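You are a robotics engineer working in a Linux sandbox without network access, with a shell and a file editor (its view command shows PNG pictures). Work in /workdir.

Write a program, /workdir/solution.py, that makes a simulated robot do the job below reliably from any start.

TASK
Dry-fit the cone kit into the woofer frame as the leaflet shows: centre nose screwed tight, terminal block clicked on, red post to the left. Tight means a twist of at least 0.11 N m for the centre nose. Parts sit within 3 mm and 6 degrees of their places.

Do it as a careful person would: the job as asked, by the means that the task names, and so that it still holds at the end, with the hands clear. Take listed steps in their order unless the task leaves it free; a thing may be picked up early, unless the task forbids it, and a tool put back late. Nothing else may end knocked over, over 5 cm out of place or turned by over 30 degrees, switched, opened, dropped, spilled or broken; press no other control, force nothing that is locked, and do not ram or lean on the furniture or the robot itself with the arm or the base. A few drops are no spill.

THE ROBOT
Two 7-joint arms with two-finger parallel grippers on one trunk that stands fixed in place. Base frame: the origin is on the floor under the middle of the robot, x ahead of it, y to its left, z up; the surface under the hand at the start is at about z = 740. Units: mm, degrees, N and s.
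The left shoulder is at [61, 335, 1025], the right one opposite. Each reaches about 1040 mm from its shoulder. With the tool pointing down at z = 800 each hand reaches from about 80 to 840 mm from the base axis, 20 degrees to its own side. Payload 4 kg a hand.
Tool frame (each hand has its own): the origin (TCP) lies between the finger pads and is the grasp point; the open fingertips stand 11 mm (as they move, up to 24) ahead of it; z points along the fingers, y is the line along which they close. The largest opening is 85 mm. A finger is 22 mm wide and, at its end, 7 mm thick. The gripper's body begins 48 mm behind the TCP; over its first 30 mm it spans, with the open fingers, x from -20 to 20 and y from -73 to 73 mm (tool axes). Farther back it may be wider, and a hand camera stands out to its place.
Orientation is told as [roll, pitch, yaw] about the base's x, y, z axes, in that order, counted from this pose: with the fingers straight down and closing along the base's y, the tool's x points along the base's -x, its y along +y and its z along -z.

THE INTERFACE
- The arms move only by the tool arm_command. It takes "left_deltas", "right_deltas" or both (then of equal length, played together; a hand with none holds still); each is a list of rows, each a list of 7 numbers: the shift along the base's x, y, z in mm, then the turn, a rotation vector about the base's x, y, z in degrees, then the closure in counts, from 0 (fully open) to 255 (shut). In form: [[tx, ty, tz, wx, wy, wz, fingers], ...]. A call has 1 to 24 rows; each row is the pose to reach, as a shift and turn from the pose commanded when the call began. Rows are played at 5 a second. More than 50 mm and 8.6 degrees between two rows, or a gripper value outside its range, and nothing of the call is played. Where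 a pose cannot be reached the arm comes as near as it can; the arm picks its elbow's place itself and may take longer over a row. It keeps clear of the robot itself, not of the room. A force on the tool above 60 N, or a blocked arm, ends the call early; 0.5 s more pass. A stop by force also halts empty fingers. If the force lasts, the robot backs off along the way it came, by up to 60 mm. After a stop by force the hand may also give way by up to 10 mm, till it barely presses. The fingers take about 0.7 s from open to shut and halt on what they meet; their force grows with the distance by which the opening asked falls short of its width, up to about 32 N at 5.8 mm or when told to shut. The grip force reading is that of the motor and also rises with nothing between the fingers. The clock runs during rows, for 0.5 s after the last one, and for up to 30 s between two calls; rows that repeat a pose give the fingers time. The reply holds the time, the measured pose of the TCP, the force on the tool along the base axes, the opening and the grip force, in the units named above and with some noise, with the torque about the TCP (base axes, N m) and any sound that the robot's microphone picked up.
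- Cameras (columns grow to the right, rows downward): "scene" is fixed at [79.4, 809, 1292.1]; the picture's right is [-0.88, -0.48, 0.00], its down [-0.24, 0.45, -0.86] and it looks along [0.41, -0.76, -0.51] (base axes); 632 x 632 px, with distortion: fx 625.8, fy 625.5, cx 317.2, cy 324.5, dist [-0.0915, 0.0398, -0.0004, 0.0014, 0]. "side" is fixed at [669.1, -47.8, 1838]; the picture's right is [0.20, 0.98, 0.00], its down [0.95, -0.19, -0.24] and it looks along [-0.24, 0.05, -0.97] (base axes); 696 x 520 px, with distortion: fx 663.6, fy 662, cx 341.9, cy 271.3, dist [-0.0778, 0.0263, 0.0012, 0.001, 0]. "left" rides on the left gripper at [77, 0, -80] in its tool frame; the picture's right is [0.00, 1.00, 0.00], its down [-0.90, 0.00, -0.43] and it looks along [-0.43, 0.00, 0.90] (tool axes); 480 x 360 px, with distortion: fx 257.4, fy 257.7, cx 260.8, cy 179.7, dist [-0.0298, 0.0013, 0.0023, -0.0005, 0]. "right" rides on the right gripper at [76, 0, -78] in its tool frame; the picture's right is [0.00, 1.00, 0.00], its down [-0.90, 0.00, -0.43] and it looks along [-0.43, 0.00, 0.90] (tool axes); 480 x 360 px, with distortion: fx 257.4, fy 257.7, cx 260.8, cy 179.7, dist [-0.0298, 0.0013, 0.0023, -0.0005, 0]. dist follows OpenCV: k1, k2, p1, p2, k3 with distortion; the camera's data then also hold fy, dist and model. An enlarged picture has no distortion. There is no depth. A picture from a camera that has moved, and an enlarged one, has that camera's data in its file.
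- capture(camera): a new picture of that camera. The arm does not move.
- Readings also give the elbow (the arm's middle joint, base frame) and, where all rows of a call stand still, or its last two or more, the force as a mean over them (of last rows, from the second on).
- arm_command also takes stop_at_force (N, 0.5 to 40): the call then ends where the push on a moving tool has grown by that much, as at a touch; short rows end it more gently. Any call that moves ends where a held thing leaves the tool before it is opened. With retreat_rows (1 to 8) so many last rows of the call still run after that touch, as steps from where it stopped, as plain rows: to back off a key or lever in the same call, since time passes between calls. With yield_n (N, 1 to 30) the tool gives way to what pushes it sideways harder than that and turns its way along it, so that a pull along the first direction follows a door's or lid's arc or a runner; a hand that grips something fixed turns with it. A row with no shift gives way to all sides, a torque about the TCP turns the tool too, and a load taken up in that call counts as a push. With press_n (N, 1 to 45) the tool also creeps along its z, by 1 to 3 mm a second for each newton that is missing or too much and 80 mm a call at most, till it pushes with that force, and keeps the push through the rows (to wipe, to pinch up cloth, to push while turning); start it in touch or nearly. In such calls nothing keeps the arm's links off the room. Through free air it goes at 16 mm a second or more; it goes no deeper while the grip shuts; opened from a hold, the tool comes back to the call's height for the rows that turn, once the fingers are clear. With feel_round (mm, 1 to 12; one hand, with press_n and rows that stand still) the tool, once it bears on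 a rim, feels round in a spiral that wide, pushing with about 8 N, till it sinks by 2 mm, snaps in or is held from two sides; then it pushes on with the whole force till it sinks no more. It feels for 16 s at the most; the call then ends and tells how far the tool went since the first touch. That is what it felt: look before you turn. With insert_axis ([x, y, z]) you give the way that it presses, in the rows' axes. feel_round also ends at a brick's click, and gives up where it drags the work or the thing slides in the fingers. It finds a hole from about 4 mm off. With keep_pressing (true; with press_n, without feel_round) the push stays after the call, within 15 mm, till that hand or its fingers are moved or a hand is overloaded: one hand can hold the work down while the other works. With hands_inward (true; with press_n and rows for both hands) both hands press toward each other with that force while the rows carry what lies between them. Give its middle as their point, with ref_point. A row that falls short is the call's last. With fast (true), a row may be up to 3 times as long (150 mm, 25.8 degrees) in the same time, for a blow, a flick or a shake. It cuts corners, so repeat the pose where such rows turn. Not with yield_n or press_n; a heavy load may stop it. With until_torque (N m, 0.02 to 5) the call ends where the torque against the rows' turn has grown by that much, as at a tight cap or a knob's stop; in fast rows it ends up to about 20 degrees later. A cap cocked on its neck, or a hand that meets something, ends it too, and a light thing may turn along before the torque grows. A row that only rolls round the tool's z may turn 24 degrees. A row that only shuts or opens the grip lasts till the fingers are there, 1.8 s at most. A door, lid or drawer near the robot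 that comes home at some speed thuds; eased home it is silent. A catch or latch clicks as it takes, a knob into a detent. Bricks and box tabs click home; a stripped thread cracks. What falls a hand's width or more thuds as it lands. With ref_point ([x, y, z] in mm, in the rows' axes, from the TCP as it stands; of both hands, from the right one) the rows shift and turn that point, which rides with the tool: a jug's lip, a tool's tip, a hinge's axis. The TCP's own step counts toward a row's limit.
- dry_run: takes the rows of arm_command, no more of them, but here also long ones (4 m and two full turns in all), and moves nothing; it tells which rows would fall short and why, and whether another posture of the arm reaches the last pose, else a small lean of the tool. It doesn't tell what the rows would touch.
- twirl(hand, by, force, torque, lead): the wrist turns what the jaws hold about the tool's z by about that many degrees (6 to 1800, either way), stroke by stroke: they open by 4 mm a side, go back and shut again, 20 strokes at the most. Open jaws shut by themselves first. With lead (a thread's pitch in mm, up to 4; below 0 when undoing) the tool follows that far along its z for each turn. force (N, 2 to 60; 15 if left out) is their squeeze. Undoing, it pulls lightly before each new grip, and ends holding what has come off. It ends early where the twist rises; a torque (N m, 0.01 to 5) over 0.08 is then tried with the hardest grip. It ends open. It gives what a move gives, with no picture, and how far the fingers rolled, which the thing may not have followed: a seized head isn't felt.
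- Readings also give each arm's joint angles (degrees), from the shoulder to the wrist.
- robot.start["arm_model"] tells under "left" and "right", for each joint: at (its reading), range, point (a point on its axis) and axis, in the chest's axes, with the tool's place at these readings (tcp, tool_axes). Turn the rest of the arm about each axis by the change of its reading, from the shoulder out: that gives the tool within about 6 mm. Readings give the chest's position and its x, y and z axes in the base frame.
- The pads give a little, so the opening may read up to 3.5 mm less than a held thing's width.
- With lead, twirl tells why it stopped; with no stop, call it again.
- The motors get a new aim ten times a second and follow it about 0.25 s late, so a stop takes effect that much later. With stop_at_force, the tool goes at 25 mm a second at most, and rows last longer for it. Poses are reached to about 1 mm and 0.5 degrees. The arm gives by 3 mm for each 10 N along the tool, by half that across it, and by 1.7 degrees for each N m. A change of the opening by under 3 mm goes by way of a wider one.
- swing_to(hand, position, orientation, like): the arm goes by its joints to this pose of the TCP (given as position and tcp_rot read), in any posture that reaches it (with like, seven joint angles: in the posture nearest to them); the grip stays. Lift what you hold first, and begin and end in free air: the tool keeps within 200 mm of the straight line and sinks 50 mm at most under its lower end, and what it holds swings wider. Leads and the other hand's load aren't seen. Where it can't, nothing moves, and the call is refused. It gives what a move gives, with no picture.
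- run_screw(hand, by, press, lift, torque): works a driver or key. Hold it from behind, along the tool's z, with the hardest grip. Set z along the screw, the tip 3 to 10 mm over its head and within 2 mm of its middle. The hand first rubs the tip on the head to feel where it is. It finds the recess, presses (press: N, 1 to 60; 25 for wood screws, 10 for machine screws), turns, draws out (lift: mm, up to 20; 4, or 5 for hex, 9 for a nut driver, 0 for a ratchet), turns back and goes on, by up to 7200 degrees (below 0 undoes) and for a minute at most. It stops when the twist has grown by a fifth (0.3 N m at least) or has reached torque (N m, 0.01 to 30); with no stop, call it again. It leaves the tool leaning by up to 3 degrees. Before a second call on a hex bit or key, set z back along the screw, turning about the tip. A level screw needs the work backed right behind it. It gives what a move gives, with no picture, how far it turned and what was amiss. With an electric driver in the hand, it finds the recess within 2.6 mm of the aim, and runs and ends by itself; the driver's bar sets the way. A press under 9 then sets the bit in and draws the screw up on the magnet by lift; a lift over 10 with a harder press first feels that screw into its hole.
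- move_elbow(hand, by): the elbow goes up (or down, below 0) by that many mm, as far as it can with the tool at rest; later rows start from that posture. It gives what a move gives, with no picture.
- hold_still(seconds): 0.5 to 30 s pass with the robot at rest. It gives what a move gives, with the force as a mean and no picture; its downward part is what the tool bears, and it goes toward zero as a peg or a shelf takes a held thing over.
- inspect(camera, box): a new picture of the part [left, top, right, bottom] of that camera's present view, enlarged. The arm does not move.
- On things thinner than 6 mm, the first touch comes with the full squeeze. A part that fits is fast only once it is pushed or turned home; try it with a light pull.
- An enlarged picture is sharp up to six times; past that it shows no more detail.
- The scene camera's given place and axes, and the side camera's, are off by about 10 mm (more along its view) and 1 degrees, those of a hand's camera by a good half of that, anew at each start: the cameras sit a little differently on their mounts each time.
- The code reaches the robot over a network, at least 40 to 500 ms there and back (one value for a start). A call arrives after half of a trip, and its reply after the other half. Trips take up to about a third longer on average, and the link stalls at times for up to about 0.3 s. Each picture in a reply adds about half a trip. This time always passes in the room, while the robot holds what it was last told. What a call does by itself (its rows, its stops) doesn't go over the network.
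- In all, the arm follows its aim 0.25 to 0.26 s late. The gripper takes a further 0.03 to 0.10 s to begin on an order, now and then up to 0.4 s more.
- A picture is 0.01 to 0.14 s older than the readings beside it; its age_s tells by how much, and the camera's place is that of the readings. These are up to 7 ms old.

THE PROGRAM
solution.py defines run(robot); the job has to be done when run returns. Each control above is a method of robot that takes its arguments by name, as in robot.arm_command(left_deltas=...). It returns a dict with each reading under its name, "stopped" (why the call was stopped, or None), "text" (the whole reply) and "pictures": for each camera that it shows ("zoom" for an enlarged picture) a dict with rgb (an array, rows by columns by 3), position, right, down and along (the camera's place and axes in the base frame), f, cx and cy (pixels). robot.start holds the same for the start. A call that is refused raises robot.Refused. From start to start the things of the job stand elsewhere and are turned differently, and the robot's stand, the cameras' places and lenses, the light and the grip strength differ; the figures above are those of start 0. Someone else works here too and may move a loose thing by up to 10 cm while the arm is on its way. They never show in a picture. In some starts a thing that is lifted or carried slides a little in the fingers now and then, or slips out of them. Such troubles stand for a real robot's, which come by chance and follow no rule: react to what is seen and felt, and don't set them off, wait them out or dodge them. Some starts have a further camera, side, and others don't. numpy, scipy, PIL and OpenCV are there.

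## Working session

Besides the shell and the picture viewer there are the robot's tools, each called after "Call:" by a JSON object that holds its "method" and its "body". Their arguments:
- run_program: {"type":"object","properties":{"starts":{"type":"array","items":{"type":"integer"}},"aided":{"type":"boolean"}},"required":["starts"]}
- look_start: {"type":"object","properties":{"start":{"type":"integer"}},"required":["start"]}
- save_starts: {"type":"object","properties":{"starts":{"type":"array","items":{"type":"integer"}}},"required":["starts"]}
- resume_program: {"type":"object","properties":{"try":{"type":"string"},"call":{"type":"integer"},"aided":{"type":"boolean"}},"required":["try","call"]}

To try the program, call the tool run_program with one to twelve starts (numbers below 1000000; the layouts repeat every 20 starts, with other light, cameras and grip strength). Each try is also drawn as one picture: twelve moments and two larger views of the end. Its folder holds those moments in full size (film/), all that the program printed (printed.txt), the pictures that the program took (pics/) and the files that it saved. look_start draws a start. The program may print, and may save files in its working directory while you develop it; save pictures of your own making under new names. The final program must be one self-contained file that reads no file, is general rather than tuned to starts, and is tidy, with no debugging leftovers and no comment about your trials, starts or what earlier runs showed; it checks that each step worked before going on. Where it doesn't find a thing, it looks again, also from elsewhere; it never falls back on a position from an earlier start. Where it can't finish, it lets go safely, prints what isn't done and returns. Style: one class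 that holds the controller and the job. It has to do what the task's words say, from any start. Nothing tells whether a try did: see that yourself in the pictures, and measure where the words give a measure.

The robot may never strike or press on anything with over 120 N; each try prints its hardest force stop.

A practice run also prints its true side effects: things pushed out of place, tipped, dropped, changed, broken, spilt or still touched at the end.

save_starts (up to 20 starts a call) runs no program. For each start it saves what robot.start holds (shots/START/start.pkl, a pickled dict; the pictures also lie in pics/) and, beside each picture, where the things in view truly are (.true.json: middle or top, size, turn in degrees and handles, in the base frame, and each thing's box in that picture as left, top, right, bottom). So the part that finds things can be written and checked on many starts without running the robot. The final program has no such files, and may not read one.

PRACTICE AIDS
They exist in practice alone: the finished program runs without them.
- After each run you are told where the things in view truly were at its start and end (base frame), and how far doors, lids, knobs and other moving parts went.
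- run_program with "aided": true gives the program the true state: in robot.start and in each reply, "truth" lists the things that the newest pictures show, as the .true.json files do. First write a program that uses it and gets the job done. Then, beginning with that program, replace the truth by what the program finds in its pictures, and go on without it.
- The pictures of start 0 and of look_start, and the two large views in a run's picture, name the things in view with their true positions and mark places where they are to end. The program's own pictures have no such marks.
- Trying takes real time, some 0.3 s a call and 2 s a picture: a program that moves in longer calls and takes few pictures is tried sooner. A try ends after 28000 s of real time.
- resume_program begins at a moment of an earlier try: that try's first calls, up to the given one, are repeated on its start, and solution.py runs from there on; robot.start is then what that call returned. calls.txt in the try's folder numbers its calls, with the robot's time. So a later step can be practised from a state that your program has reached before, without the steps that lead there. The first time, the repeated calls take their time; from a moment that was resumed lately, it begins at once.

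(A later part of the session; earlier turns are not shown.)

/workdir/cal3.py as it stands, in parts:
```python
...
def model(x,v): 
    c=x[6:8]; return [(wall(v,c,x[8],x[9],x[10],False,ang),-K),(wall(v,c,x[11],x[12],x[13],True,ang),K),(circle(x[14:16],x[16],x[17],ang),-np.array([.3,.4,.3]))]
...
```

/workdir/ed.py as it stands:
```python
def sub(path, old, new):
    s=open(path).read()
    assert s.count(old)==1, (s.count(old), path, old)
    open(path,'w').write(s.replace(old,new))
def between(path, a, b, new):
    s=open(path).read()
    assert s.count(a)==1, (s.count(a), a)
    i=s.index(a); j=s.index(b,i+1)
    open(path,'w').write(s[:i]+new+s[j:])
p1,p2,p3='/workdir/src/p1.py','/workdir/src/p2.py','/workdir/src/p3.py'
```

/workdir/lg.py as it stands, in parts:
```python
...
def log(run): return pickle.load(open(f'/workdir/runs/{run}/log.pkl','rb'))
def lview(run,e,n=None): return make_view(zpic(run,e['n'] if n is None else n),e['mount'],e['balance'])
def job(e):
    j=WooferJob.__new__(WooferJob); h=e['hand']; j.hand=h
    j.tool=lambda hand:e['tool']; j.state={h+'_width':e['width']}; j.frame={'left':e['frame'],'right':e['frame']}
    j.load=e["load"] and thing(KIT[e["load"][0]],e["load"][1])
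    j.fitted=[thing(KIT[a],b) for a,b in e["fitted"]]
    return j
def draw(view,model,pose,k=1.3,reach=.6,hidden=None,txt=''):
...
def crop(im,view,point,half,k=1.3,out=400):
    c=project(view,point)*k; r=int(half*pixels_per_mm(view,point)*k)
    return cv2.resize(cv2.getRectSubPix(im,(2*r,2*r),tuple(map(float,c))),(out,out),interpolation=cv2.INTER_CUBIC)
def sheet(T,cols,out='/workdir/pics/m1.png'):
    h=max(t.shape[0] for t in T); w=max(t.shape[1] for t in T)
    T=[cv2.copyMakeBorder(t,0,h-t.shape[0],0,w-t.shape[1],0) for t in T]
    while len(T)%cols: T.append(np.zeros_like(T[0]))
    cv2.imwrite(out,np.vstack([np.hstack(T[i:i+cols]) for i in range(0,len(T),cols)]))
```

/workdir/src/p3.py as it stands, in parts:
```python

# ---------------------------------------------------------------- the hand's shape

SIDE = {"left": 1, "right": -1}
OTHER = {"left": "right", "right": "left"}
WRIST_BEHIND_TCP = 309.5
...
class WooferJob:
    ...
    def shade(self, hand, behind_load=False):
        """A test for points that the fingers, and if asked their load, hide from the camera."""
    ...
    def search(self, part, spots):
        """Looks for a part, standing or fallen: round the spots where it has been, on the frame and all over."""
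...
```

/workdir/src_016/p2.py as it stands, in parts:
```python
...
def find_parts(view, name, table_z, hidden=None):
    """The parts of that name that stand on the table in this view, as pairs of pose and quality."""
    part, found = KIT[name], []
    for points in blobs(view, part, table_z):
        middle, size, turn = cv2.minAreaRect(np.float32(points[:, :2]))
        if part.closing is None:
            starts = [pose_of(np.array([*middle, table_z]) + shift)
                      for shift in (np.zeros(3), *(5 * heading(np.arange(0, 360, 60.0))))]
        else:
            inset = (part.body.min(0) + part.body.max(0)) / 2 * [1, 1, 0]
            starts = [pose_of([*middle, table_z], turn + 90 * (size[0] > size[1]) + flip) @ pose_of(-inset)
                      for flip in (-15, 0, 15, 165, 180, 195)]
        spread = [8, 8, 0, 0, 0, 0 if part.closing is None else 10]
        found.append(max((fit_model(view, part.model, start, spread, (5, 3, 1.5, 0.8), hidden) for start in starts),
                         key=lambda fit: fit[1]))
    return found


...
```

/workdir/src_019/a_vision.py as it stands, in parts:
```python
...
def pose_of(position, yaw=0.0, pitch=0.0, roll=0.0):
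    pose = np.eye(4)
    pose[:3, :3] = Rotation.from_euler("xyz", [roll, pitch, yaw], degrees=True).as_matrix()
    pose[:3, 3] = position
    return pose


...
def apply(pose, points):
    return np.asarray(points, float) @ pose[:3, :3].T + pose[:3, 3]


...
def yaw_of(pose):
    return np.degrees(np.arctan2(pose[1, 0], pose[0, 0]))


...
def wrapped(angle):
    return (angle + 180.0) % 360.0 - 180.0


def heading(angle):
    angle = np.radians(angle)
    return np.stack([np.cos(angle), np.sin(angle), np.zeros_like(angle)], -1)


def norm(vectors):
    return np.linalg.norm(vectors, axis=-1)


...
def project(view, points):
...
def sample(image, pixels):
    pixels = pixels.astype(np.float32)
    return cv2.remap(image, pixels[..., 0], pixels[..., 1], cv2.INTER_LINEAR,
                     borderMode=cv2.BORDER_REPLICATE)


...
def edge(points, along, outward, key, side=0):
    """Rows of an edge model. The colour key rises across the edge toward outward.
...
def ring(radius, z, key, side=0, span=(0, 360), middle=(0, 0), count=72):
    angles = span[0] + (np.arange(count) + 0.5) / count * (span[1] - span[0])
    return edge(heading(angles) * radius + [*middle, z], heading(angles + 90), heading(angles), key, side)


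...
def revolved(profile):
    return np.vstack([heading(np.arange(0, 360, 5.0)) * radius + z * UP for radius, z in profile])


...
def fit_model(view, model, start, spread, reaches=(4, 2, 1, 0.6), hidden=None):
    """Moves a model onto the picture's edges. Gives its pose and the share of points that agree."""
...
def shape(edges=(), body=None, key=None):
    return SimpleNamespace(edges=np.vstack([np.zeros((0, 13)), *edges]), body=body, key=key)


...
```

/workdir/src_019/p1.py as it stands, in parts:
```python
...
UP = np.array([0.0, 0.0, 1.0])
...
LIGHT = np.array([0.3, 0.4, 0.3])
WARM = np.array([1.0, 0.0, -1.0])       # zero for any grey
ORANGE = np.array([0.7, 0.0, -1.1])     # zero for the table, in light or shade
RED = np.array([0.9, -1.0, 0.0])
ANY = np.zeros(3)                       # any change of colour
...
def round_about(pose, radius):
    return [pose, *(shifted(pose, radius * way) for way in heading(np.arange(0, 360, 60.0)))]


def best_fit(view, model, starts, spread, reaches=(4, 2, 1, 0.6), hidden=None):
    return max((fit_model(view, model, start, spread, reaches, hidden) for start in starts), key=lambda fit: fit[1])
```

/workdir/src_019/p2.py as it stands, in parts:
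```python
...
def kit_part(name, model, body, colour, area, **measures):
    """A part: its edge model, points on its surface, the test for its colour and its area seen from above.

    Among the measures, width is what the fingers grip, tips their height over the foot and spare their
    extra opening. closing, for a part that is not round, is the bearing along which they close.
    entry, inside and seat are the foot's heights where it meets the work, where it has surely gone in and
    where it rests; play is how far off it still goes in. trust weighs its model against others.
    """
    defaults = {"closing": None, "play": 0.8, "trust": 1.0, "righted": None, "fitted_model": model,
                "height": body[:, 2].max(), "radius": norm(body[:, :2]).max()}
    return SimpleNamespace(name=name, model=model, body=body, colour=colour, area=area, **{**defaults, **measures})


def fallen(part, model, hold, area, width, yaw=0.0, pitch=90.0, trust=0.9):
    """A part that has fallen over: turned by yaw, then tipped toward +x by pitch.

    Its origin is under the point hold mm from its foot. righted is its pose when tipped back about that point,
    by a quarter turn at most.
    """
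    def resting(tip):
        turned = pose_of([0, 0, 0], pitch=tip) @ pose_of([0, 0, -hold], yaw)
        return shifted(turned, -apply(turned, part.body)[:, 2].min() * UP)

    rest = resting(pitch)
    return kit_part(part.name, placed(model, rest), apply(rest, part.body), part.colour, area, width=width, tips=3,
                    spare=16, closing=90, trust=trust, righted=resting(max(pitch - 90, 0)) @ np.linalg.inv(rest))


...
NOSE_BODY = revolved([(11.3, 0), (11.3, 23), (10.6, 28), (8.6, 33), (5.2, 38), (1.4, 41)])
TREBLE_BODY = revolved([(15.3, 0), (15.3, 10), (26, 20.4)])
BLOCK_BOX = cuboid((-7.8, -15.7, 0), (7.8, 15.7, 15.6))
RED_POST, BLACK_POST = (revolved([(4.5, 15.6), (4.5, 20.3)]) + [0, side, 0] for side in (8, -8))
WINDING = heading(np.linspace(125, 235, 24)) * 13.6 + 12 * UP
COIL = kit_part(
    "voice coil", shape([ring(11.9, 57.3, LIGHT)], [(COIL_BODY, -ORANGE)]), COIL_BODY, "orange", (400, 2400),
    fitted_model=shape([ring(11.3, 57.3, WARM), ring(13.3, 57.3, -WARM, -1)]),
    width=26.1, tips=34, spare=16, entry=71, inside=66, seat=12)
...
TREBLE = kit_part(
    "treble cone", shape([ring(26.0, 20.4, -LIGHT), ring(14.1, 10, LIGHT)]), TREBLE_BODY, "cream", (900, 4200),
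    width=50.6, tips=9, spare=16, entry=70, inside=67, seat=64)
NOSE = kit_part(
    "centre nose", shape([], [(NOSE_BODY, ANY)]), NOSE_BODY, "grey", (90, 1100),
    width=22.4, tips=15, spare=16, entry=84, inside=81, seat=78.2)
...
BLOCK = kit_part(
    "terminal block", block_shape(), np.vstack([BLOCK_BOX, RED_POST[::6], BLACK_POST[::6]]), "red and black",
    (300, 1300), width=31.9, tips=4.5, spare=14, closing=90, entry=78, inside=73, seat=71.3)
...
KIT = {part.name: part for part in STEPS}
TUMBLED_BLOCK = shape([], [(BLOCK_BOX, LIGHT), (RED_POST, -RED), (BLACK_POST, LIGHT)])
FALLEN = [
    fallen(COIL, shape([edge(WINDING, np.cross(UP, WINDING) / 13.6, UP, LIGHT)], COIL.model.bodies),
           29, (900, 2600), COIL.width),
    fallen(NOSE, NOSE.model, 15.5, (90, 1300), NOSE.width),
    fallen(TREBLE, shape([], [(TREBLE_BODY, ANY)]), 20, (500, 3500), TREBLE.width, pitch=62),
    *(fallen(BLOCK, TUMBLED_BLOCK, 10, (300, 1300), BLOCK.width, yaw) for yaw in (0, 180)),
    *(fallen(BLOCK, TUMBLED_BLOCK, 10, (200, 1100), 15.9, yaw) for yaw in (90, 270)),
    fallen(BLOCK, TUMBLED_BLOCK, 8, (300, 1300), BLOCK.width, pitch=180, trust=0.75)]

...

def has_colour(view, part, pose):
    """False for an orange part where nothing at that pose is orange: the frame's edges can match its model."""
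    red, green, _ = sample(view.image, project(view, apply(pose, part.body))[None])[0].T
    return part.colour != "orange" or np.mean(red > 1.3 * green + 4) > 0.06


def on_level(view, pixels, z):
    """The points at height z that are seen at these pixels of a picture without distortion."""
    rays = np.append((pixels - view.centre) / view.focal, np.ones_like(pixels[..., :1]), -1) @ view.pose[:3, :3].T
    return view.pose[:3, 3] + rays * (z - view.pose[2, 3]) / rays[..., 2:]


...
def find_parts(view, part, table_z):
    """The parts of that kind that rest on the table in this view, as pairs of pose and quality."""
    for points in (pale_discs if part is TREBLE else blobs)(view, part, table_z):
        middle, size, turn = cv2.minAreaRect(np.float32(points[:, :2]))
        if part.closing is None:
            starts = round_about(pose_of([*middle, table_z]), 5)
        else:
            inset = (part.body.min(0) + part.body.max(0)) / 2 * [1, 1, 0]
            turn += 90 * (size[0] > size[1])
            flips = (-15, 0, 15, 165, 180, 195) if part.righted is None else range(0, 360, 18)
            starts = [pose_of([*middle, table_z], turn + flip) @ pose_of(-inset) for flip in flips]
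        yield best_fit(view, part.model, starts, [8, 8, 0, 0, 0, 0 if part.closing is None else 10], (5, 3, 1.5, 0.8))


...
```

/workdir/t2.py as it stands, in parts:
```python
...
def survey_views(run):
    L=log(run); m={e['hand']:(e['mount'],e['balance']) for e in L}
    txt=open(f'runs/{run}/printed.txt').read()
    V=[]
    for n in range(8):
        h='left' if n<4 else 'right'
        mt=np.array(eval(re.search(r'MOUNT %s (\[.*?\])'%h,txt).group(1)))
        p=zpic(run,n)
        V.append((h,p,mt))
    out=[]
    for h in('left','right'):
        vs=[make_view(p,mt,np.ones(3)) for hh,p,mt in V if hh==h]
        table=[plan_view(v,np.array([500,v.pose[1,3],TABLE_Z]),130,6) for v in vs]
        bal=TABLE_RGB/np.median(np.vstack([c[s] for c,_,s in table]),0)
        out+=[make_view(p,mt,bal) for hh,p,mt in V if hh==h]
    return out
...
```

```bash
cd /workdir && for s in 0 7; do grep -E "search (terminal|voice)|^(terminal|voice)|##|set down|down " runs/020_start$s/printed.txt | head -42 | sed -E 's/array//g; s/ +/ /g; s/stopped in.*//' | cut -c1-175; done
```

```text
terminal block right t 99.7 at [ 642. -325. 796. -147. 0. 0.] grip [ 0. 0. 28. -180. 0. 0.] room 20 look q0.97 [-0.4 -0.9] #18
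 squeeze 3.0 31.8 14.9## dropped 119.5 [('termin', 386, -37, 748, -61, 90)]
 search terminal block [363. -71. 740.] [(([382., -39.]), -152, 5, 0.68)] #19
terminal block right t 139.4 at [ 382. -39. 795. -152. 0. -0.] grip [ 0. 0. 26. 0. 0. 0.] room 19 look q0.64 [4.4 0.7] #20
 squeeze 3.0 32.3 12.3 set down [363. -71. 740.] -60.0 [([ 0., -0., 26., -0., 0., 0.]), ([19., 0., 22., 0., 55., 0.]), ([-10., 0., 27., 0., -35., 0.])] 143.5
 down 157.8 [ 0.5 -0.3 -0. 0.1 -0.1 0. ] [19.7, 42.5, -29.9, 114.6, 38.5, 33.0, 43.4] 32.3 
 squeeze 3.0 32.3 12.6 down 173.0 [-1.3 -0.3 -1.6 0.1 -0. 0. ] [58.8, 50.3, -7.3, 101.8, 40.9, 58.1, 24.1] 32.3 
## turned 175.9 [('termin', 364, -75, 750, 30, 180)]
 search terminal block [359. -62. 870.] [(([364., -76.]), 120, 5, 0.75)] #21
terminal block right t 190.4 at [364. -75. 795. -60. 0. 0.] grip [ 0. 0. 26. -180. 0. 0.] room 40 look q0.80 [ 0.6 -0.8] #22
 squeeze 3.0 31.9 11.8 set down [363. -71. 740.] 150.0 [([ -1., 0., 26., 180., 0., 0.]), ([ 13., -0., 25., -180., -35., 0.]), ([ -12., -0., 21., -180., 55., -0.])] 194.6
 down 207.5 [-0.4 -0.3 0.5 -0. -0.2 0.1] [28.1, 39.5, -17.4, 115.2, 23.8, 28.5, 87.0] 31.9 
 squeeze 3.0 32.0 12.6 down 220.7 [-0.7 0.7 1.5 -0. -0.2 0. ] [-7.2, 72.4, -38.6, 82.3, -2.9, 71.0, 131.3] 32.0 
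## turned 223.6 [('termin', 361, -69, 748, 60, 90)]
 search terminal block [375. -76. 866.] [(([360., -70.]), 150, 2, 0.58)] #23
terminal block right t 237.7 at [361. -70. 791. -30. 0. -0.] grip [ 0. 0. 26. -180. 0. 0.] room 39 look q0.77 [ 0.7 -0.1] #24
 squeeze 3.0 32.0 12.7 set down [363. -71. 740.] 150.0 [([ 0., 0., 26., -180., 0., 0.]), ([ 13., -0., 25., -180., -35., 0.]), ([ -17., -0., 23., -180., 55., -0.])] 241.4
 down 253.1 [-0.4 0.6 -0.4 0. 0. -0.2] [23.6, 41.2, -24.3, 114.7, 31.9, 30.9, 79.7] 32.0 
 squeeze 3.0 31.9 12.2 down 267.0 [ 0.2 -0. -0.3 0. 0.2 0.2] [-10.2, 75.3, -44.8, 81.1, 3.1, 72.1, 126.5] 31.9 
## turned 269.9 [('termin', 363, -70, 750, 60, 0)]
 search terminal block [379. -81. 868.] [(([363., -71.]), 150, 0, 0.95)] #25
## END 273.4 [('termin', 363, -70, 750, 60, 0)]
voice coil right t 287.0 at [ 595. -1. 833. -180. -0. 0.] grip [ 0. 0. 58. -180. 0. 0.] room 20 look q0.82 [-1.9 -2.3] #26
## dropped 306.2 [('voice ', 500, -183, 753, 118, 90)]
 search voice coil [ 458. -220. 740.] [(([ 500., -185.]), -153, 1, 0.48)] #27
voice coil right t 316.9 at [ 500. -185. 803. -153. 0. -0.] grip [ 0. 0. 27. 0. 0. 0.] room 12 look q0.46 [ 0. -0.4] #28
 squeeze 3.0 26.4 12.5 set down [ 458. -220. 740.] 120.0 [([ 1., -0., 27., -0., 0., -0.]), ([19., 0., 23., 0., 55., 0.]), ([ -9., 0., 48., 0., -35., 0.])] 321.5
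 down 335.6 [ 0.5 0. -0.1 -0.2 -0. 0. ] [-11.1, 46.6, -39.9, 111.9, 47.5, 39.3, -119.1] 26.4 
 down 349.2 [ 1.4 12.3 24.1 2.6 15.6 -1.4] [-26.7, 49.5, -48.0, 102.8, 21.6, 47.8, -84.4] 26.3 
## turned 351.8 [('voice ', 466, -219, 769, 103, 180)]
 search voice coil [ 464. -217. 872.] [(([ 467., -220.]), 0, 0, 0.65)] #29
## END 360.4 [('voice ', 466, -219, 769, 103, 180)]
terminal block right t 372.3 at [362. -72. 796. -30. -0. -0.] grip [ 0. 0. 28. -180. 0. 0.] room 39 look q0.98 [0.9 0.4] #30
 squeeze 3.0 32.0 12.3## dropped 388.2 [('termin', 435, -106, 748, 78, 90)]
 search terminal block [363. -71. 740.] [] #31
 search terminal block [363. -71. 740.] [] #33
terminal block right t 470.4 at [ 433. -105. 796. -13. 0. 0.] grip [ 0. 0. 26. -180. 0. 0.] room 0 look q0.60 [-2.7 -1.2] #42
## turned 475.1 [('termin', 435, -106, 748, 78, 90)]
 search terminal block [ 433. -105. 740.] [(([ 431., -106.]), 168, 5, 0.64)] #43
terminal block right t 497.3 at [ 431. -106. 796. -192. 0. -0.] grip [ 0. 0. 26. 0. 0. 0.] room 0 look q0.64 [ 0.8 -0.4] #44
## turned 502.1 [('termin', 435, -106, 748, 78, 90)]
 search terminal block [ 431. -106. 740.] [(([ 432., -105.]), 168, 5, 0.62)] #45
terminal block right t 108.6 at [ 444. -367. 796. -54. 0. 0.] grip [ 0. 0. 28. 0. 0. 0.] room 32 look q0.98 [ 1.4 -0.4] #18
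 squeeze 3.0 31.9 16.2## dropped 127.5 [('termin', 349, -312, 748, -150, 90)]
 search terminal block [ 329. -277. 740.] [(([ 349., -313.]), 120, 1, 0.69)] #19
terminal block right t 142.4 at [ 349. -313. 791. -60. 0. -0.] grip [ 0. 0. 26. -180. 0. 0.] room 71 look q0.75 [ 1.6 -0.3] #20
 squeeze 3.0 32.2 16.0 set down [ 353. -302. 740.] 90.0 [([ -1., 0., 27., 180., 0., 0.]), ([ 13., -0., 25., -180., -35., 0.]), ([ -17., -0., 23., -180., 55., -0.])] 146.9
 down 160.6 [-0.8 0.5 0.2 0.3 0.1 0.1] [-3.9, 32.6, -11.8, 134.7, 25.6, 14.4, 59.3] 32.2 
 down 174.4 [ 4.4 10.9 31.4 4.9 -24.3 2.5] [-54.5, 45.2, -42.1, 128.2, -1.1, 26.2, 114.5] 32.0 
## turned 177.5 [('termin', 377, -332, 748, 176, 90)]
 search terminal block [ 358. -308. 871.] [(([ 377., -329.]), 86, 5, 0.72)] #21
terminal block right t 192.5 at [ 377. -328. 796. -94. 0. 0.] grip [ 0. 0. 26. -180. 0. 0.] room 60 look q0.73 [2. 1.5] #22
 squeeze 3.0 32.0 16.1 set down [ 329. -277. 740.] 90.0 [([ 0., -0., 26., 180., 0., 0.]), ([ 13., -0., 25., -180., -35., 0.]), ([ -12., -0., 21., -180., 55., -0.])] 197.4
 down 211.2 [ 0.6 0.2 0.3 -0.1 0.1 -0.1] [-2.4, 32.8, -17.1, 137.8, 40.4, 13.8, 38.0] 32.0 
 down 224.8 [ 3. 7.8 27.9 2.3 -25.6 1. ] [-53.9, 46.1, -46.4, 134.7, 10.3, 18.7, 97.4] 32.1 
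## turned 227.9 [('termin', 330, -243, 748, -179, 90)]
 search terminal block [ 330. -282. 870.] [(([ 330., -240.]), 91, 5, 0.68)] #23
terminal block right t 243.2 at [ 330. -240. 796. -89. 0. -0.] grip [ 0. 0. 26. -180. 0. 0.] room 53 look q0.00 [0. 0.] #24
## turned 245.4 [('termin', 291, -310, 748, 160, 90)]
 search terminal block [ 330. -240. 740.] [(([ 292., -307.]), 69, 5, 0.75)] #25
terminal block right t 261.0 at [ 292. -307. 796. -111. -0. -0.] grip [ 0. 0. 26. -180. 0. 0.] room 88 look q0.65 [2.6 0.5] #26
 squeeze 3.0 32.1 16.5 set down [ 329. -277. 740.] 90.0 [([ -1., 0., 27., 180., -0., -0.]), ([ 13., -0., 25., -180., -35., 0.]), ([ -12., -0., 21., -180., 55., -0.])] 266.0
 down 279.4 [-0.2 -0.4 -0. 0.2 0.1 -0.1] [-2.0, 32.5, -16.8, 138.1, 40.7, 13.9, 37.8] 32.1 
 down 293.2 [ 2.6 7.1 28.5 2.3 -25. 1.5] [-53.9, 45.6, -44.9, 135.0, 5.0, 18.2, 103.5] 31.6 
## turned 296.5 [('termin', 326, -255, 748, -155, 90)]
 search terminal block [ 332. -283. 870.] [(([ 325., -253.]), 115, 5, 0.71)] #27
terminal block right t 311.1 at [ 325. -253. 796. -65. 0. 0.] grip [ 0. 0. 26. -180. 0. 0.] room 64 look q0.67 [1.4 1.8] #28
 squeeze 3.0 31.9 16.6 set down [ 329. -277. 740.] 90.0 [([ 0., -0., 27., 180., 0., 0.]), ([ 13., -0., 25., -180., -35., 0.]), ([ -12., -0., 21., -180., 55., -0.])] 315.9
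 down 329.8 [-0.7 -0.7 0.3 0.1 0. -0.2] [-0.3, 32.1, -14.5, 138.0, 34.9, 13.2, 43.7] 31.9 
 down 343.8 [ 1.5 7.8 27.3 3.2 -24.5 1.3] [-53.5, 45.9, -44.0, 134.6, 2.8, 19.0, 106.9] 32.0 
## turned 346.8 [('termin', 329, -257, 748, -176, 90)]
## END 346.8 [('termin', 329, -257, 748, -176, 90)]
voice coil right t 356.2 at [536. 90. 833. -90. 0. -0.] grip [ 0. 0. 58. -90. 0. 0.] room 34 look q0.85 [ 1.1 -2.6] #29
 squeeze 3.0 25.6 11.4## dropped 375.4 [('voice ', 383, -13, 753, -4, 90)]
 search voice coil [378. 117. 740.] [(([383., -13.]), -95, 1, 0.48)] #30
## turned 396.3 [('voice ', 383, -13, 753, -4, 90)]
 search voice coil [383. -13. 740.] [(([383., -14.]), -95, 1, 0.42)] #31
## turned 415.3 [('voice ', 383, -13, 753, -4, 90)]
 search voice coil [383. -14. 740.] [(([384., -14.]), -95, 1, 0.43)] #32
## turned 437.0 [('voice ', 383, -13, 753, -4, 90)]
 search voice coil [384. -14. 740.] [(([384., -14.]), -95, 1, 0.43)] #33
voice coil right t 454.4 at [ 383. -17. 843. -196. 0. 0.] grip [ 0. 0. 27. -180. 0. 0.] room 0 look q0.30 [-0.8 -1. ] #34
## turned 456.0 [('voice ', 383, -13, 753, -4, 90)]
 search voice coil [384. -14. 740.] [(([384., -13.]), 87, 1, 0.43)] #35
```

```bash
cd /workdir && sed -n 9,16p runs/020_start7/printed.txt | cut -c1-330; cat > t3.py <<'EOF'
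from lg import *
T=[]
for run,n,xy in (('020_start0',19,(386,-37)),('020_start0',21,(364,-75)),('020_start0',23,(361,-69)),('020_start0',31,(435,-106)),('020_start0',43,(435,-106)),('020_start7',19,(349,-312)),('020_start7',21,(377,-332)),('020_start7',23,(330,-243)),('020_start0',20,(386,-37)),('020_start7',22,(377,-332)),
  ('020_start0',27,(500,-183)),('020_start0',28,(500,-183)),('020_start0',29,(466,-219)),('020_start0',26,(595,-3)),('020_start7',30,(383,-13))):
    e=[e for e in log(run) if e['n']==n][0]; v=lview(run,e)
    im=draw(v,None,None,k=1.3); c=crop(im,v,np.array([*xy,752. if len(T)<12 or len(T)==14 else 770]),45,out=300); cv2.putText(c,f'{run[4:]} {n}',(3,14),0,.5,(255,255,0),1); T.append(c)
sheet(T,5)
EOF
python t3.py
```

```text
   squeeze 3.0 32.2 16.0   set down [ 353. -302.  740.] 90.0 [array([ -1.,   0.,  27., 180.,   0.,   0.]), array([  13.,   -0.,   25., -180.,  -35.,    0.]), array([ -17.,   -0.,   23., -180.,   55.,   -0.])] 146.9
   down 160.6 [-0.8  0.5  0.2  0.3  0.1  0.1] [-3.9, 32.6, -11.8, 134.7, 25.6, 14.4, 59.3] 32.2 stopped in row 8 (right hand): the force on the tool changed
   squeeze 3.0 32.0 16.6   STOP right 172.2 [ 354.5 -308.   794.8  -86.8   29.3    1.4] 32.0 stopped in row 11 (right hand): the arm was blocked; the commanded pose is now the measured one None
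   down 174.4 [  4.4  10.9  31.4   4.9 -24.3   2.5] [-54.5, 45.2, -42.1, 128.2, -1.1, 26.2, 114.5] 32.0 stopped in row 4 (right hand): the arm was blocked (upper ar
## turned 177.5 [('termin', 377, -332, 748, 176, 90)]
   search terminal block [ 358. -308.  871.] [(array([ 377., -329.]), 86, 5, 0.72)] #21
terminal block right t 192.5 at [ 377. -328.  796.  -94.    0.    0.] grip [   0.    0.   26. -180.    0.    0.] room 60 look q0.73 [2.  1.5] #22
   squeeze 3.0 32.0 16.1   set down [ 329. -277.  740.] 90.0 [array([  0.,  -0.,  26., 180.,   0.,   0.]), array([  13.,   -0.,   25., -180.,  -35.,    0.]), array([ -12.,   -0.,   21., -180.,   55.,   -0.])] 197.4
```

View /workdir/pics/m1.png

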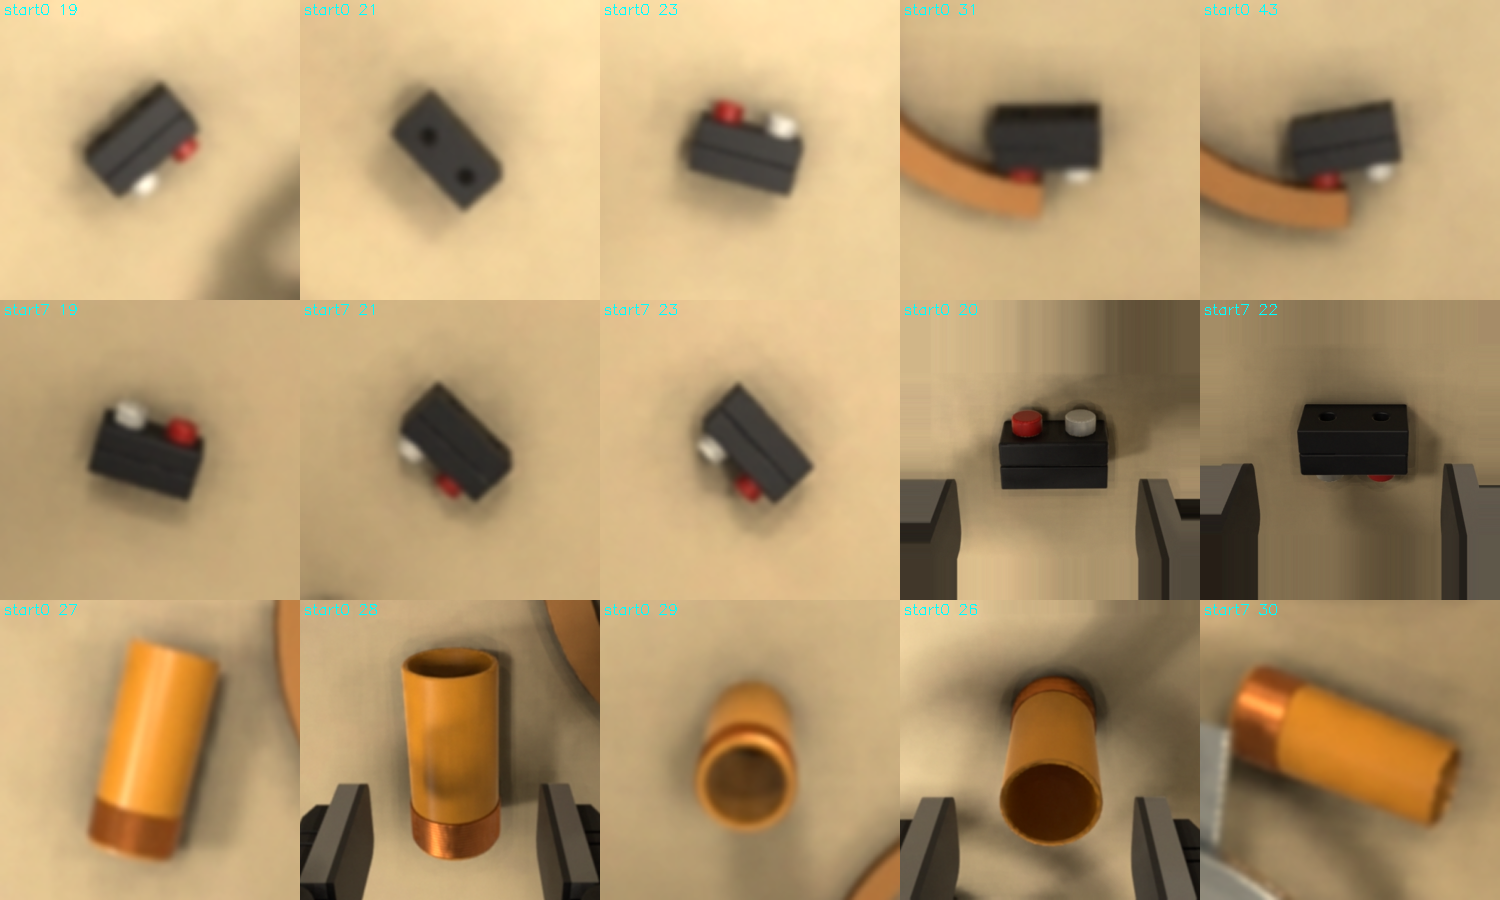

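```bash
cd /workdir && cat > e1.py <<'EOF'
from ed import *
s=open(p2).read().replace('BLACK_POST','WHITE_POST'); open(p2,'w').write(s)
sub(p2,'(WHITE_POST, LIGHT)])','(WHITE_POST, WARM)])')
sub(p2,'''    where it rests; play is how far off it still goes in. trust weighs its model against others.
''','''    where it rests; play is how far off it still goes in. trust weighs its model against others, and
    ends are two patches of which the first is the redder.
''')
sub(p2,'''    defaults = {"closing": None, "play": 0.8, "trust": 1.0, "righted": None, "fitted_model": model,
''','''    defaults = {"closing": None, "play": 0.8, "trust": 1.0, "ends": (), "righted": None, "fitted_model": model,
''')
sub(p2,'def fallen(part, model, hold, area, width, yaw=0.0, pitch=90.0, trust=0.9):','def fallen(part, model, hold, area, width, ends=(), yaw=0.0, pitch=90.0, trust=0.9):')
sub(p2,'''                    spare=16, closing=90, trust=trust, righted=resting(max(pitch - 90, 0)) @ np.linalg.inv(rest))
''','''                    spare=16, closing=90, trust=trust, ends=[apply(rest, end) for end in ends],
                    righted=resting(max(pitch - 90, 0)) @ np.linalg.inv(rest))
''')
between(p2,'FALLEN = [','\n\n\n# ------','''FALLEN = [
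    fallen(COIL, shape([edge(WINDING, np.cross(UP, WINDING) / 13.6, UP, LIGHT)], COIL.model.bodies),
           29, (900, 2600), COIL.width, (WINDING - 6 * UP, WINDING + 38 * UP)),
    fallen(NOSE, NOSE.model, 15.5, (90, 1300), NOSE.width),
    fallen(TREBLE, shape([], [(TREBLE_BODY, ANY)]), 20, (500, 3500), TREBLE.width, pitch=62),
    *(fallen(BLOCK, TUMBLED_BLOCK, 10, (200, 1300), width, (RED_POST, WHITE_POST), yaw)
      for width, yaw in ((BLOCK.width, 0), (BLOCK.width, 180), (15.9, 90), (15.9, 270))),
    fallen(BLOCK, shape([], [(BLOCK_BOX, LIGHT)]), 8, (300, 1300), BLOCK.width, pitch=180, trust=0.6)]''')
between(p2,'def has_colour','def on_level','''def colours_at(view, pose, points):
    return sample(view.image, project(view, apply(pose, points))[None])[0].T + 4


def has_colour(view, part, pose):
    """False where an orange or dark part's pose shows nothing of that colour: the frame's edges can match a model."""
    red, green, _ = colours_at(view, pose, part.body)
    shares = {"orange": np.mean(red > 1.3 * green) / 0.06, "red and black": np.mean(green < 85) / 0.4}
    return shares.get(part.colour, 1.0) >= 1.0


def doubt(view, part, pose):
    """By how much a match counts for less because the colours don't bear it out."""
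    redness = [np.log(red / green).mean() for red, green, _ in (colours_at(view, pose, end) for end in part.ends)]
    wrong_way = np.clip(1 - (redness[0] - redness[1]) / 0.12, 0, 1) if redness else 0
    return 0.4 * wrong_way + (not has_colour(view, part, pose))


''')
sub(p2,'''        yield best_fit(view, part.model, starts, [8, 8, 0, 0, 0, 0 if part.closing is None else 10], (5, 3, 1.5, 0.8))
''','''        spread = [8, 8, 0, 0, 0, 0 if part.closing is None else 10]
        fits = (fit_model(view, part.model, start, spread, (5, 3, 1.5, 0.8)) for start in starts)
        yield max(((pose, quality - doubt(view, part, pose)) for pose, quality in fits), key=lambda fit: fit[1])
''')
EOF
python e1.py && cat > t3.py <<'EOF'
from lg import *
import re
T=[]
for run in('020_start0','020_start3','020_start7','020_start12'):
    L={e['n']:e for e in log(run)}; last=None; done=0
    for l in open(f'runs/{run}/printed.txt'):
        m=re.search(r"## (dropped|turned) \S+ \[\('(\w+) ?', (-?\d+), (-?\d+), (\d+), (-?\d+), (\d+)\)\]",l)
        if m: last=(m[2],*map(int,m.groups()[2:])); done=0
        m=re.search(r'search (?!all)(\w+ \w+).*#(\d+)',l)
        if m and last and m[1][:5]==last[0][:5] and done<1 and last[3]>700:
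            done+=1; e=L[int(m[2])]; v=lview(run,e); kinds=[KIT[m[1]],*(k for k in FALLEN if k.name==m[1])]
            F=sorted([(round(float(q*k.trust),2),i,p) for i,k in enumerate(kinds) for p,q in find_parts(v,k,740.) if q>0.3 and norm(p[:2,3]-last[1:3])<30],key=lambda f:-f[0])
            print(run[4:],m[2],last,[(q,i,int(wrapped(yaw_of(p)-last[4]))) for q,i,p in F[:3]])
            if F and m[1]!='terminal block' and last[5]:
                im=draw(v,kinds[F[0][1]].model,F[0][2],k=2,reach=.8); c=crop(im,v,np.array([*last[1:4]],float),45,k=2,out=300); cv2.putText(c,f'{run[4:]} {m[2]}',(3,14),0,.5,(255,255,0),1); T.append(c)
sheet(T[:15],5)
EOF
python t3.py
```

```text
start0 19 ('termin', 386, -37, 748, -61, 90) [(0.86, 1, 90), (0.54, 5, 89), (0.39, 0, 89)]
start0 21 ('termin', 364, -75, 750, 30, 180) [(0.6, 5, 89), (0.36, 0, 89)]
start0 23 ('termin', 361, -69, 748, 60, 90) [(0.76, 1, 91), (0.45, 5, 90), (0.32, 2, 164)]
start0 25 ('termin', 363, -70, 750, 60, 0) [(0.95, 0, 90), (0.54, 5, 90), (0.42, 2, -100)]
start0 27 ('voice', 500, -183, 753, 118, 90) [(0.47, 1, -89)]
start0 29 ('voice', 466, -219, 769, 103, 180) [(0.64, 0, -103)]
start0 31 ('termin', 435, -106, 748, 78, 90) [(0.73, 2, -88), (0.43, 5, 92), (0.4, 0, 89)]
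start0 43 ('termin', 435, -106, 748, 78, 90) [(0.79, 2, -90), (0.51, 5, 90), (0.46, 0, 91)]
start0 45 ('termin', 435, -106, 748, 78, 90) [(0.81, 2, -90), (0.5, 5, -90), (0.3, 3, -153)]
start0 47 ('termin', 435, -106, 748, 78, 90) [(0.81, 2, -90), (0.51, 5, 89), (0.46, 0, 92)]
start0 49 ('termin', 435, -106, 748, 78, 90) [(0.79, 2, -90), (0.5, 5, 90), (0.4, 0, 91)]
start0 52 ('centre', 361, -56, 752, -132, 90) [(0.82, 1, 90), (0.61, 0, 132)]
start0 54 ('centre', 365, -72, 760, 164, 0) [(0.71, 0, -164), (0.49, 1, 75)]
start3 19 ('termin', 371, 1, 748, 82, 90) [(0.65, 1, 91), (0.47, 2, 164), (0.42, 5, 89)]
start3 21 ('termin', 356, -65, 750, 60, 0) [(0.93, 0, 89), (0.58, 5, 89), (0.46, 2, -100)]
start3 23 ('voice', 500, 121, 753, 90, 90) [(0.4, 1, 86), (0.35, 0, -90)]
start3 46 ('termin', 408, -41, 748, -82, 90) [(0.63, 2, -93), (0.5, 5, 90), (0.41, 4, -140)]
start3 48 ('termin', 350, -55, 748, 30, 90) [(0.85, 2, -90), (0.55, 5, 90), (0.36, 0, -86)]
start3 50 ('termin', 352, -63, 750, 60, 180) [(0.56, 5, 90)]
start3 52 ('termin', 358, -65, 748, 60, 90) [(0.8, 1, 92), (0.47, 5, 89), (0.43, 4, -179)]
start3 54 ('termin', 356, -65, 750, 60, 0) [(0.94, 0, 89), (0.57, 5, 89), (0.42, 2, -101)]
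start3 56 ('centre', 451, 113, 752, -14, 90) [(0.82, 1, -89), (0.46, 0, 14)]
start3 58 ('centre', 451, 113, 752, -14, 90) [(0.53, 0, 14), (0.51, 1, -100)]
start7 19 ('termin', 349, -312, 748, -150, 90) [(0.78, 2, -94), (0.5, 5, -90), (0.44, 1, -164)]
start7 21 ('termin', 377, -332, 748, 176, 90) [(0.72, 1, 90), (0.57, 5, -90), (0.42, 3, 146)]
start7 23 ('termin', 330, -243, 748, -179, 90) [(0.6, 1, 90), (0.54, 5, -89), (0.41, 3, 152)]
start7 25 ('termin', 291, -310, 748, 160, 90) [(0.78, 1, 93), (0.6, 5, -90), (0.36, 0, -90)]
start7 27 ('termin', 326, -255, 748, -155, 90) [(0.68, 1, 95), (0.57, 5, -90), (0.42, 0, 89)]
start7 30 ('voice', 383, -13, 753, -4, 90) [(0.38, 1, 90)]
start7 31 ('voice', 383, -13, 753, -4, 90) []
start7 32 ('voice', 383, -13, 753, -4, 90) [(0.31, 0, 4)]
start7 33 ('voice', 383, -13, 753, -4, 90) []
start7 35 ('voice', 383, -13, 753, -4, 90) [(0.33, 0, 4)]
start7 45 ('termin', 269, -220, 748, -30, 90) [(0.53, 2, -97), (0.5, 5, 90), (0.45, 3, -88)]
start7 47 ('termin', 271, -217, 748, -28, 90) [(0.64, 2, -89), (0.54, 5, 90), (0.41, 4, -131)]
start7 49 ('termin', 328, -272, 750, 0, 180) [(0.47, 5, 89)]
start7 51 ('termin', 353, -299, 748, 0, 90) [(0.82, 1, 91), (0.53, 5, 90), (0.38, 4, -178)]
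start7 53 ('termin', 330, -270, 750, 0, 0) [(1.0, 0, 90), (0.61, 2, -89), (0.59, 5, 90)]
start7 55 ('centre', 311, 28, 751, 48, 90) [(0.66, 1, -89), (0.42, 0, -48)]
start7 59 ('centre', 311, 28, 751, 48, 90) []
start12 19 ('termin', 312, 7, 748, -150, 90) [(0.87, 1, 90), (0.53, 5, -90), (0.42, 3, -178)]
start12 21 ('termin', 272, -124, 748, -154, 90) [(0.8, 1, 92), (0.52, 5, -89), (0.36, 3, 90)]
start12 23 ('termin', 273, -127, 750, -146, 180) [(0.6, 5, -90), (0.36, 0, -90)]
start12 25 ('termin', 283, -143, 750, -142, 0) [(1.0, 0, 90), (0.59, 5, -89), (0.47, 2, -91)]
start12 27 ('voice', 532, 102, 753, 72, 90) [(0.51, 1, 91)]
start12 29 ('voice', 488, 122, 753, -13, 90) [(0.49, 1, 90)]
start12 31 ('voice', 488, 122, 753, -13, 90) [(0.57, 1, 90)]
start12 33 ('voice', 492, 142, 769, 120, 0) [(0.84, 0, -120)]
start12 58 ('centre', 266, 13, 752, -180, 90) [(0.46, 1, -91), (0.44, 0, -180)]
start12 60 ('centre', 300, -156, 760, -159, 0) [(0.65, 0, 159), (0.51, 1, 178)]
```

View /workdir/pics/m1.png

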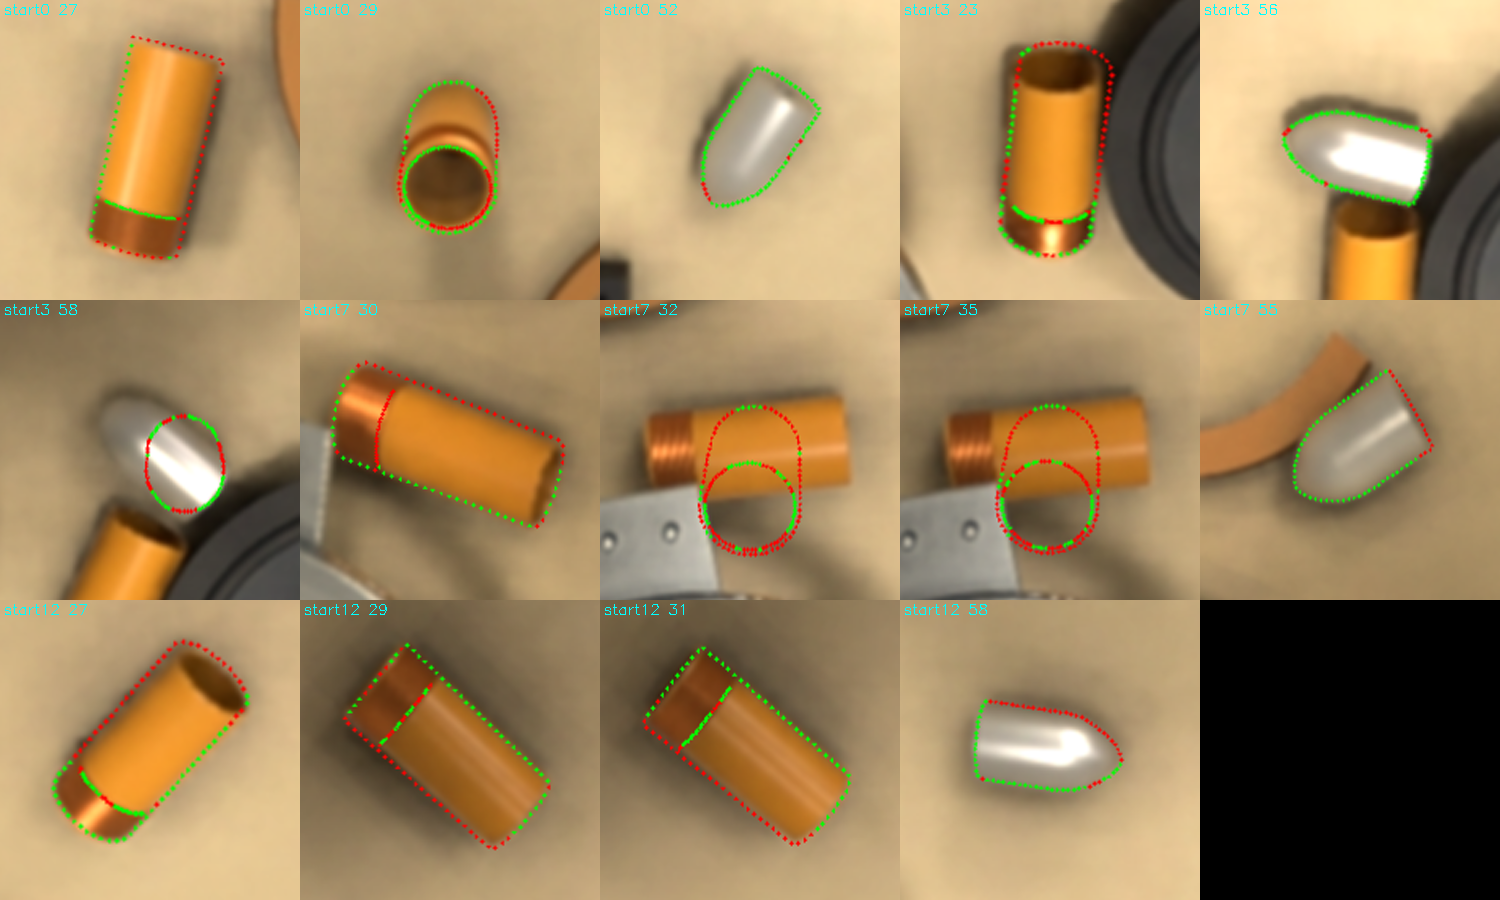

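```bash
cd /workdir && cat > t3.py <<'EOF'
from lg import *
C=[('020_start0',27,500,-183,29),('020_start0',28,500,-183,29),('020_start3',23,500,121,176),('020_start7',30,383,-13,86),('020_start7',32,383,-13,86),('020_start12',27,532,102,163),('020_start12',28,532,102,163),('020_start12',29,488,122,77),('020_start12',31,488,122,77),('020_start12',32,488,122,77)]
V=[(lview(r,[e for e in log(r) if e['n']==n][0]),x,y,a) for r,n,x,y,a in C]
for key,kn in((-ORANGE,'orange'),(-RED,'red'),(ANY,'any'),(-WARM,'warm')):
  for r0,r1,L,w in((13.9,13.3,57.3,12),(13.3,12.7,57.3,12),(13.3,12.7,56,12),(12.9,12.3,56,12),(13.3,12.7,56,11),(13.3,13,56,12)):
    body=revolved([(r0,0),(r0,w),(r1,L)])
    W=heading(np.linspace(125,235,24))*13+w*UP
    k=fallen(COIL,shape([edge(W,np.cross(UP,W)/13,UP,LIGHT)],[(body,key)]),29,(900,2600),26)
    q=[best_fit(v,k.model,round_about(pose_of([x,y,740],a),2),[8,8,0,0,0,10],(5,3,1.5,.8))[1] for v,x,y,a in V]
    print(kn,r0,r1,L,w,np.round(q,2),np.mean(q).round(2))
EOF
python t3.py
```

```text
orange 13.9 13.3 57.3 12 [0.55 0.52 0.53 0.52 0.48 0.58 0.56 0.57 0.68 0.51] 0.55
orange 13.3 12.7 57.3 12 [0.76 0.61 0.86 0.72 0.67 0.82 0.82 0.8  0.96 0.62] 0.77
orange 13.3 12.7 56 12 [0.84 0.7  0.84 0.79 0.7  0.81 0.68 0.84 0.96 0.76] 0.79
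orange 12.9 12.3 56 12 [0.9  0.6  0.9  0.81 0.73 0.85 0.49 0.85 0.94 0.62] 0.77
orange 13.3 12.7 56 11 [0.76 0.59 0.81 0.72 0.69 0.75 0.69 0.79 0.91 0.49] 0.72
orange 13.3 13 56 12 [0.79 0.74 0.76 0.78 0.67 0.78 0.7  0.83 0.95 0.76] 0.78
red 13.9 13.3 57.3 12 [0.62 0.59 0.6  0.72 0.5  0.69 0.53 0.73 0.67 0.56] 0.62
red 13.3 12.7 57.3 12 [0.79 0.56 0.89 0.81 0.7  0.92 0.81 0.88 0.95 0.49] 0.78
red 13.3 12.7 56 12 [0.91 0.66 0.93 0.8  0.72 0.88 0.67 0.85 0.99 0.69] 0.81
red 12.9 12.3 56 12 [0.81 0.56 0.9  0.72 0.74 0.83 0.45 0.84 0.98 0.57] 0.74
red 13.3 12.7 56 11 [0.89 0.54 0.81 0.74 0.71 0.79 0.66 0.82 0.95 0.42] 0.73
red 13.3 13 56 12 [0.9  0.75 0.9  0.79 0.72 0.85 0.71 0.85 0.99 0.75] 0.82
any 13.9 13.3 57.3 12 [0.73 0.66 0.71 0.5  0.49 0.67 0.46 0.7  0.66 0.68] 0.62
any 13.3 12.7 57.3 12 [0.88 0.55 0.65 0.69 0.74 0.62 0.78 0.8  0.9  0.64] 0.72
any 13.3 12.7 56 12 [0.97 0.68 0.68 0.79 0.82 0.74 0.72 0.85 1.   0.73] 0.8
any 12.9 12.3 56 12 [0.88 0.6  0.69 0.72 0.78 0.77 0.52 0.69 1.   0.66] 0.73
any 13.3 12.7 56 11 [0.79 0.55 0.6  0.69 0.75 0.56 0.73 0.88 0.97 0.54] 0.71
any 13.3 13 56 12 [0.97 0.77 0.64 0.79 0.82 0.71 0.61 0.85 0.99 0.79] 0.79
warm 13.9 13.3 57.3 12 [0.51 0.57 0.52 0.43 0.48 0.58 0.4  0.52 0.58 0.54] 0.51
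warm 13.3 12.7 57.3 12 [0.77 0.59 0.6  0.75 0.69 0.66 0.81 0.78 0.9  0.53] 0.71
warm 13.3 12.7 56 12 [0.9  0.72 0.68 0.75 0.7  0.66 0.67 0.83 0.99 0.72] 0.76
warm 12.9 12.3 56 12 [0.9  0.6  0.73 0.76 0.72 0.7  0.48 0.83 0.99 0.6 ] 0.73
warm 13.3 12.7 56 11 [0.77 0.6  0.55 0.75 0.67 0.62 0.66 0.77 0.89 0.47] 0.68
warm 13.3 13 56 12 [0.85 0.79 0.61 0.72 0.69 0.62 0.7  0.82 0.97 0.79] 0.76
```

```bash
cd /workdir && cat > t3.py <<'EOF'
from lg import *
import re,os
def cases(name):
    out=[]
    for run in sorted(os.listdir('runs')):
        if run[:3] not in('018','019'): continue
        L={e['n']:e for e in log(run)}
        for l in open(f'runs/{run}/printed.txt'):
            m=re.match(name+r' \w+ t \S+ at \[(.*?)\].*look q(\S+).*#(\d+)',l)
            if m and float(m[2])>.5:
                e=L[int(m[3])]; out.append(('look',lview(run,e),e,pose_of([*e['tool'][:2,3],740])))
        for e in L.values():
            if e['tag']=='hand' and e['load'][0]==name and e['tool'][2,3]>840: out.append(('hand',lview(run,e),e,e['tool']@e['load'][1]))
    return out
def score(C,model):
    r={}
    for tag,v,e,p in C:
        r.setdefault(tag,[]).append(best_fit(v,model,round_about(p,2),[4,4,0,0,0,0],(2,1,.6),job(e).shade(e['hand']))[1])
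    return {k:(np.mean(v).round(2),np.min(v).round(2)) for k,v in r.items()}
C=cases('voice coil')
for r0,r1,L,ri in((13.9,13.3,57.3,11.9),(13.3,13,57.3,11.9),(13.3,13,56.5,11.9),(13.5,13.1,56.8,11.9),(13.5,13.1,56.8,11.6)):
    for key in(-ORANGE,-RED): print(r0,r1,L,ri,key,score(C,shape([ring(ri,L,LIGHT)],[(revolved([(r0,0),(r0,12),(r1,35),(r1,L)]),key)])))
C=cases('centre nose')
LY=[(lview(r,[e for e in log(r) if e['n']==n][0]),x,y,a) for r,n,x,y,a in[('020_start0',52,361,-56,-42),('020_start0',53,361,-56,-42),('020_start3',56,451,113,-104),('020_start3',57,451,113,-104),('020_start7',55,311,28,-42),('020_start12',58,266,13,89),('020_start12',59,266,13,89)]]
for k,h in((1,1),(.975,1),(.975,.98),(.95,1)):
    body=NOSE_BODY*[k,k,h]; m=shape([],[(body,ANY)]); f=fallen(kit_part('n',m,body,'grey',(0,1)),m,15.5,(0,1),22)
    print(k,h,score(C,m),np.round([best_fit(v,f.model,round_about(pose_of([x,y,740],a)@pose_of([-5,0,0]),2),[8,8,0,0,0,10],(5,3,1.5,.8))[1] for v,x,y,a in LY],2))
EOF
python t3.py | sed 's/np.float64//g'
```

```text
13.9 13.3 57.3 11.9 [-0.7 -0.   1.1] {'look': ((0.79), (0.63)), 'hand': ((0.85), (0.63))}
13.9 13.3 57.3 11.9 [-0.9  1.  -0. ] {'look': ((0.8), (0.67)), 'hand': ((0.84), (0.63))}
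13.3 13 57.3 11.9 [-0.7 -0.   1.1] {'look': ((0.64), (0.48)), 'hand': ((0.63), (0.47))}
13.3 13 57.3 11.9 [-0.9  1.  -0. ] {'look': ((0.62), (0.49)), 'hand': ((0.62), (0.47))}
13.3 13 56.5 11.9 [-0.7 -0.   1.1] {'look': ((0.51), (0.41)), 'hand': ((0.6), (0.48))}
13.3 13 56.5 11.9 [-0.9  1.  -0. ] {'look': ((0.49), (0.39)), 'hand': ((0.58), (0.46))}
13.5 13.1 56.8 11.9 [-0.7 -0.   1.1] {'look': ((0.64), (0.5)), 'hand': ((0.65), (0.52))}
13.5 13.1 56.8 11.9 [-0.9  1.  -0. ] {'look': ((0.62), (0.47)), 'hand': ((0.63), (0.52))}
13.5 13.1 56.8 11.6 [-0.7 -0.   1.1] {'look': ((0.53), (0.43)), 'hand': ((0.76), (0.63))}
13.5 13.1 56.8 11.6 [-0.9  1.  -0. ] {'look': ((0.51), (0.42)), 'hand': ((0.75), (0.64))}
1 1 {'look': ((0.81), (0.74)), 'hand': ((0.89), (0.78))} [0.92 0.78 0.92 0.76 0.71 0.6  0.83]
0.975 1 {'look': ((0.77), (0.67)), 'hand': ((0.79), (0.7))} [0.82 0.57 0.93 0.82 0.78 0.57 0.53]
0.975 0.98 {'look': ((0.75), (0.68)), 'hand': ((0.82), (0.73))} [0.72 0.53 0.94 0.74 0.86 0.51 0.61]
0.95 1 {'look': ((0.7), (0.62)), 'hand': ((0.8), (0.75))} [0.64 0.67 0.86 0.61 0.78 0.57 0.76]
```

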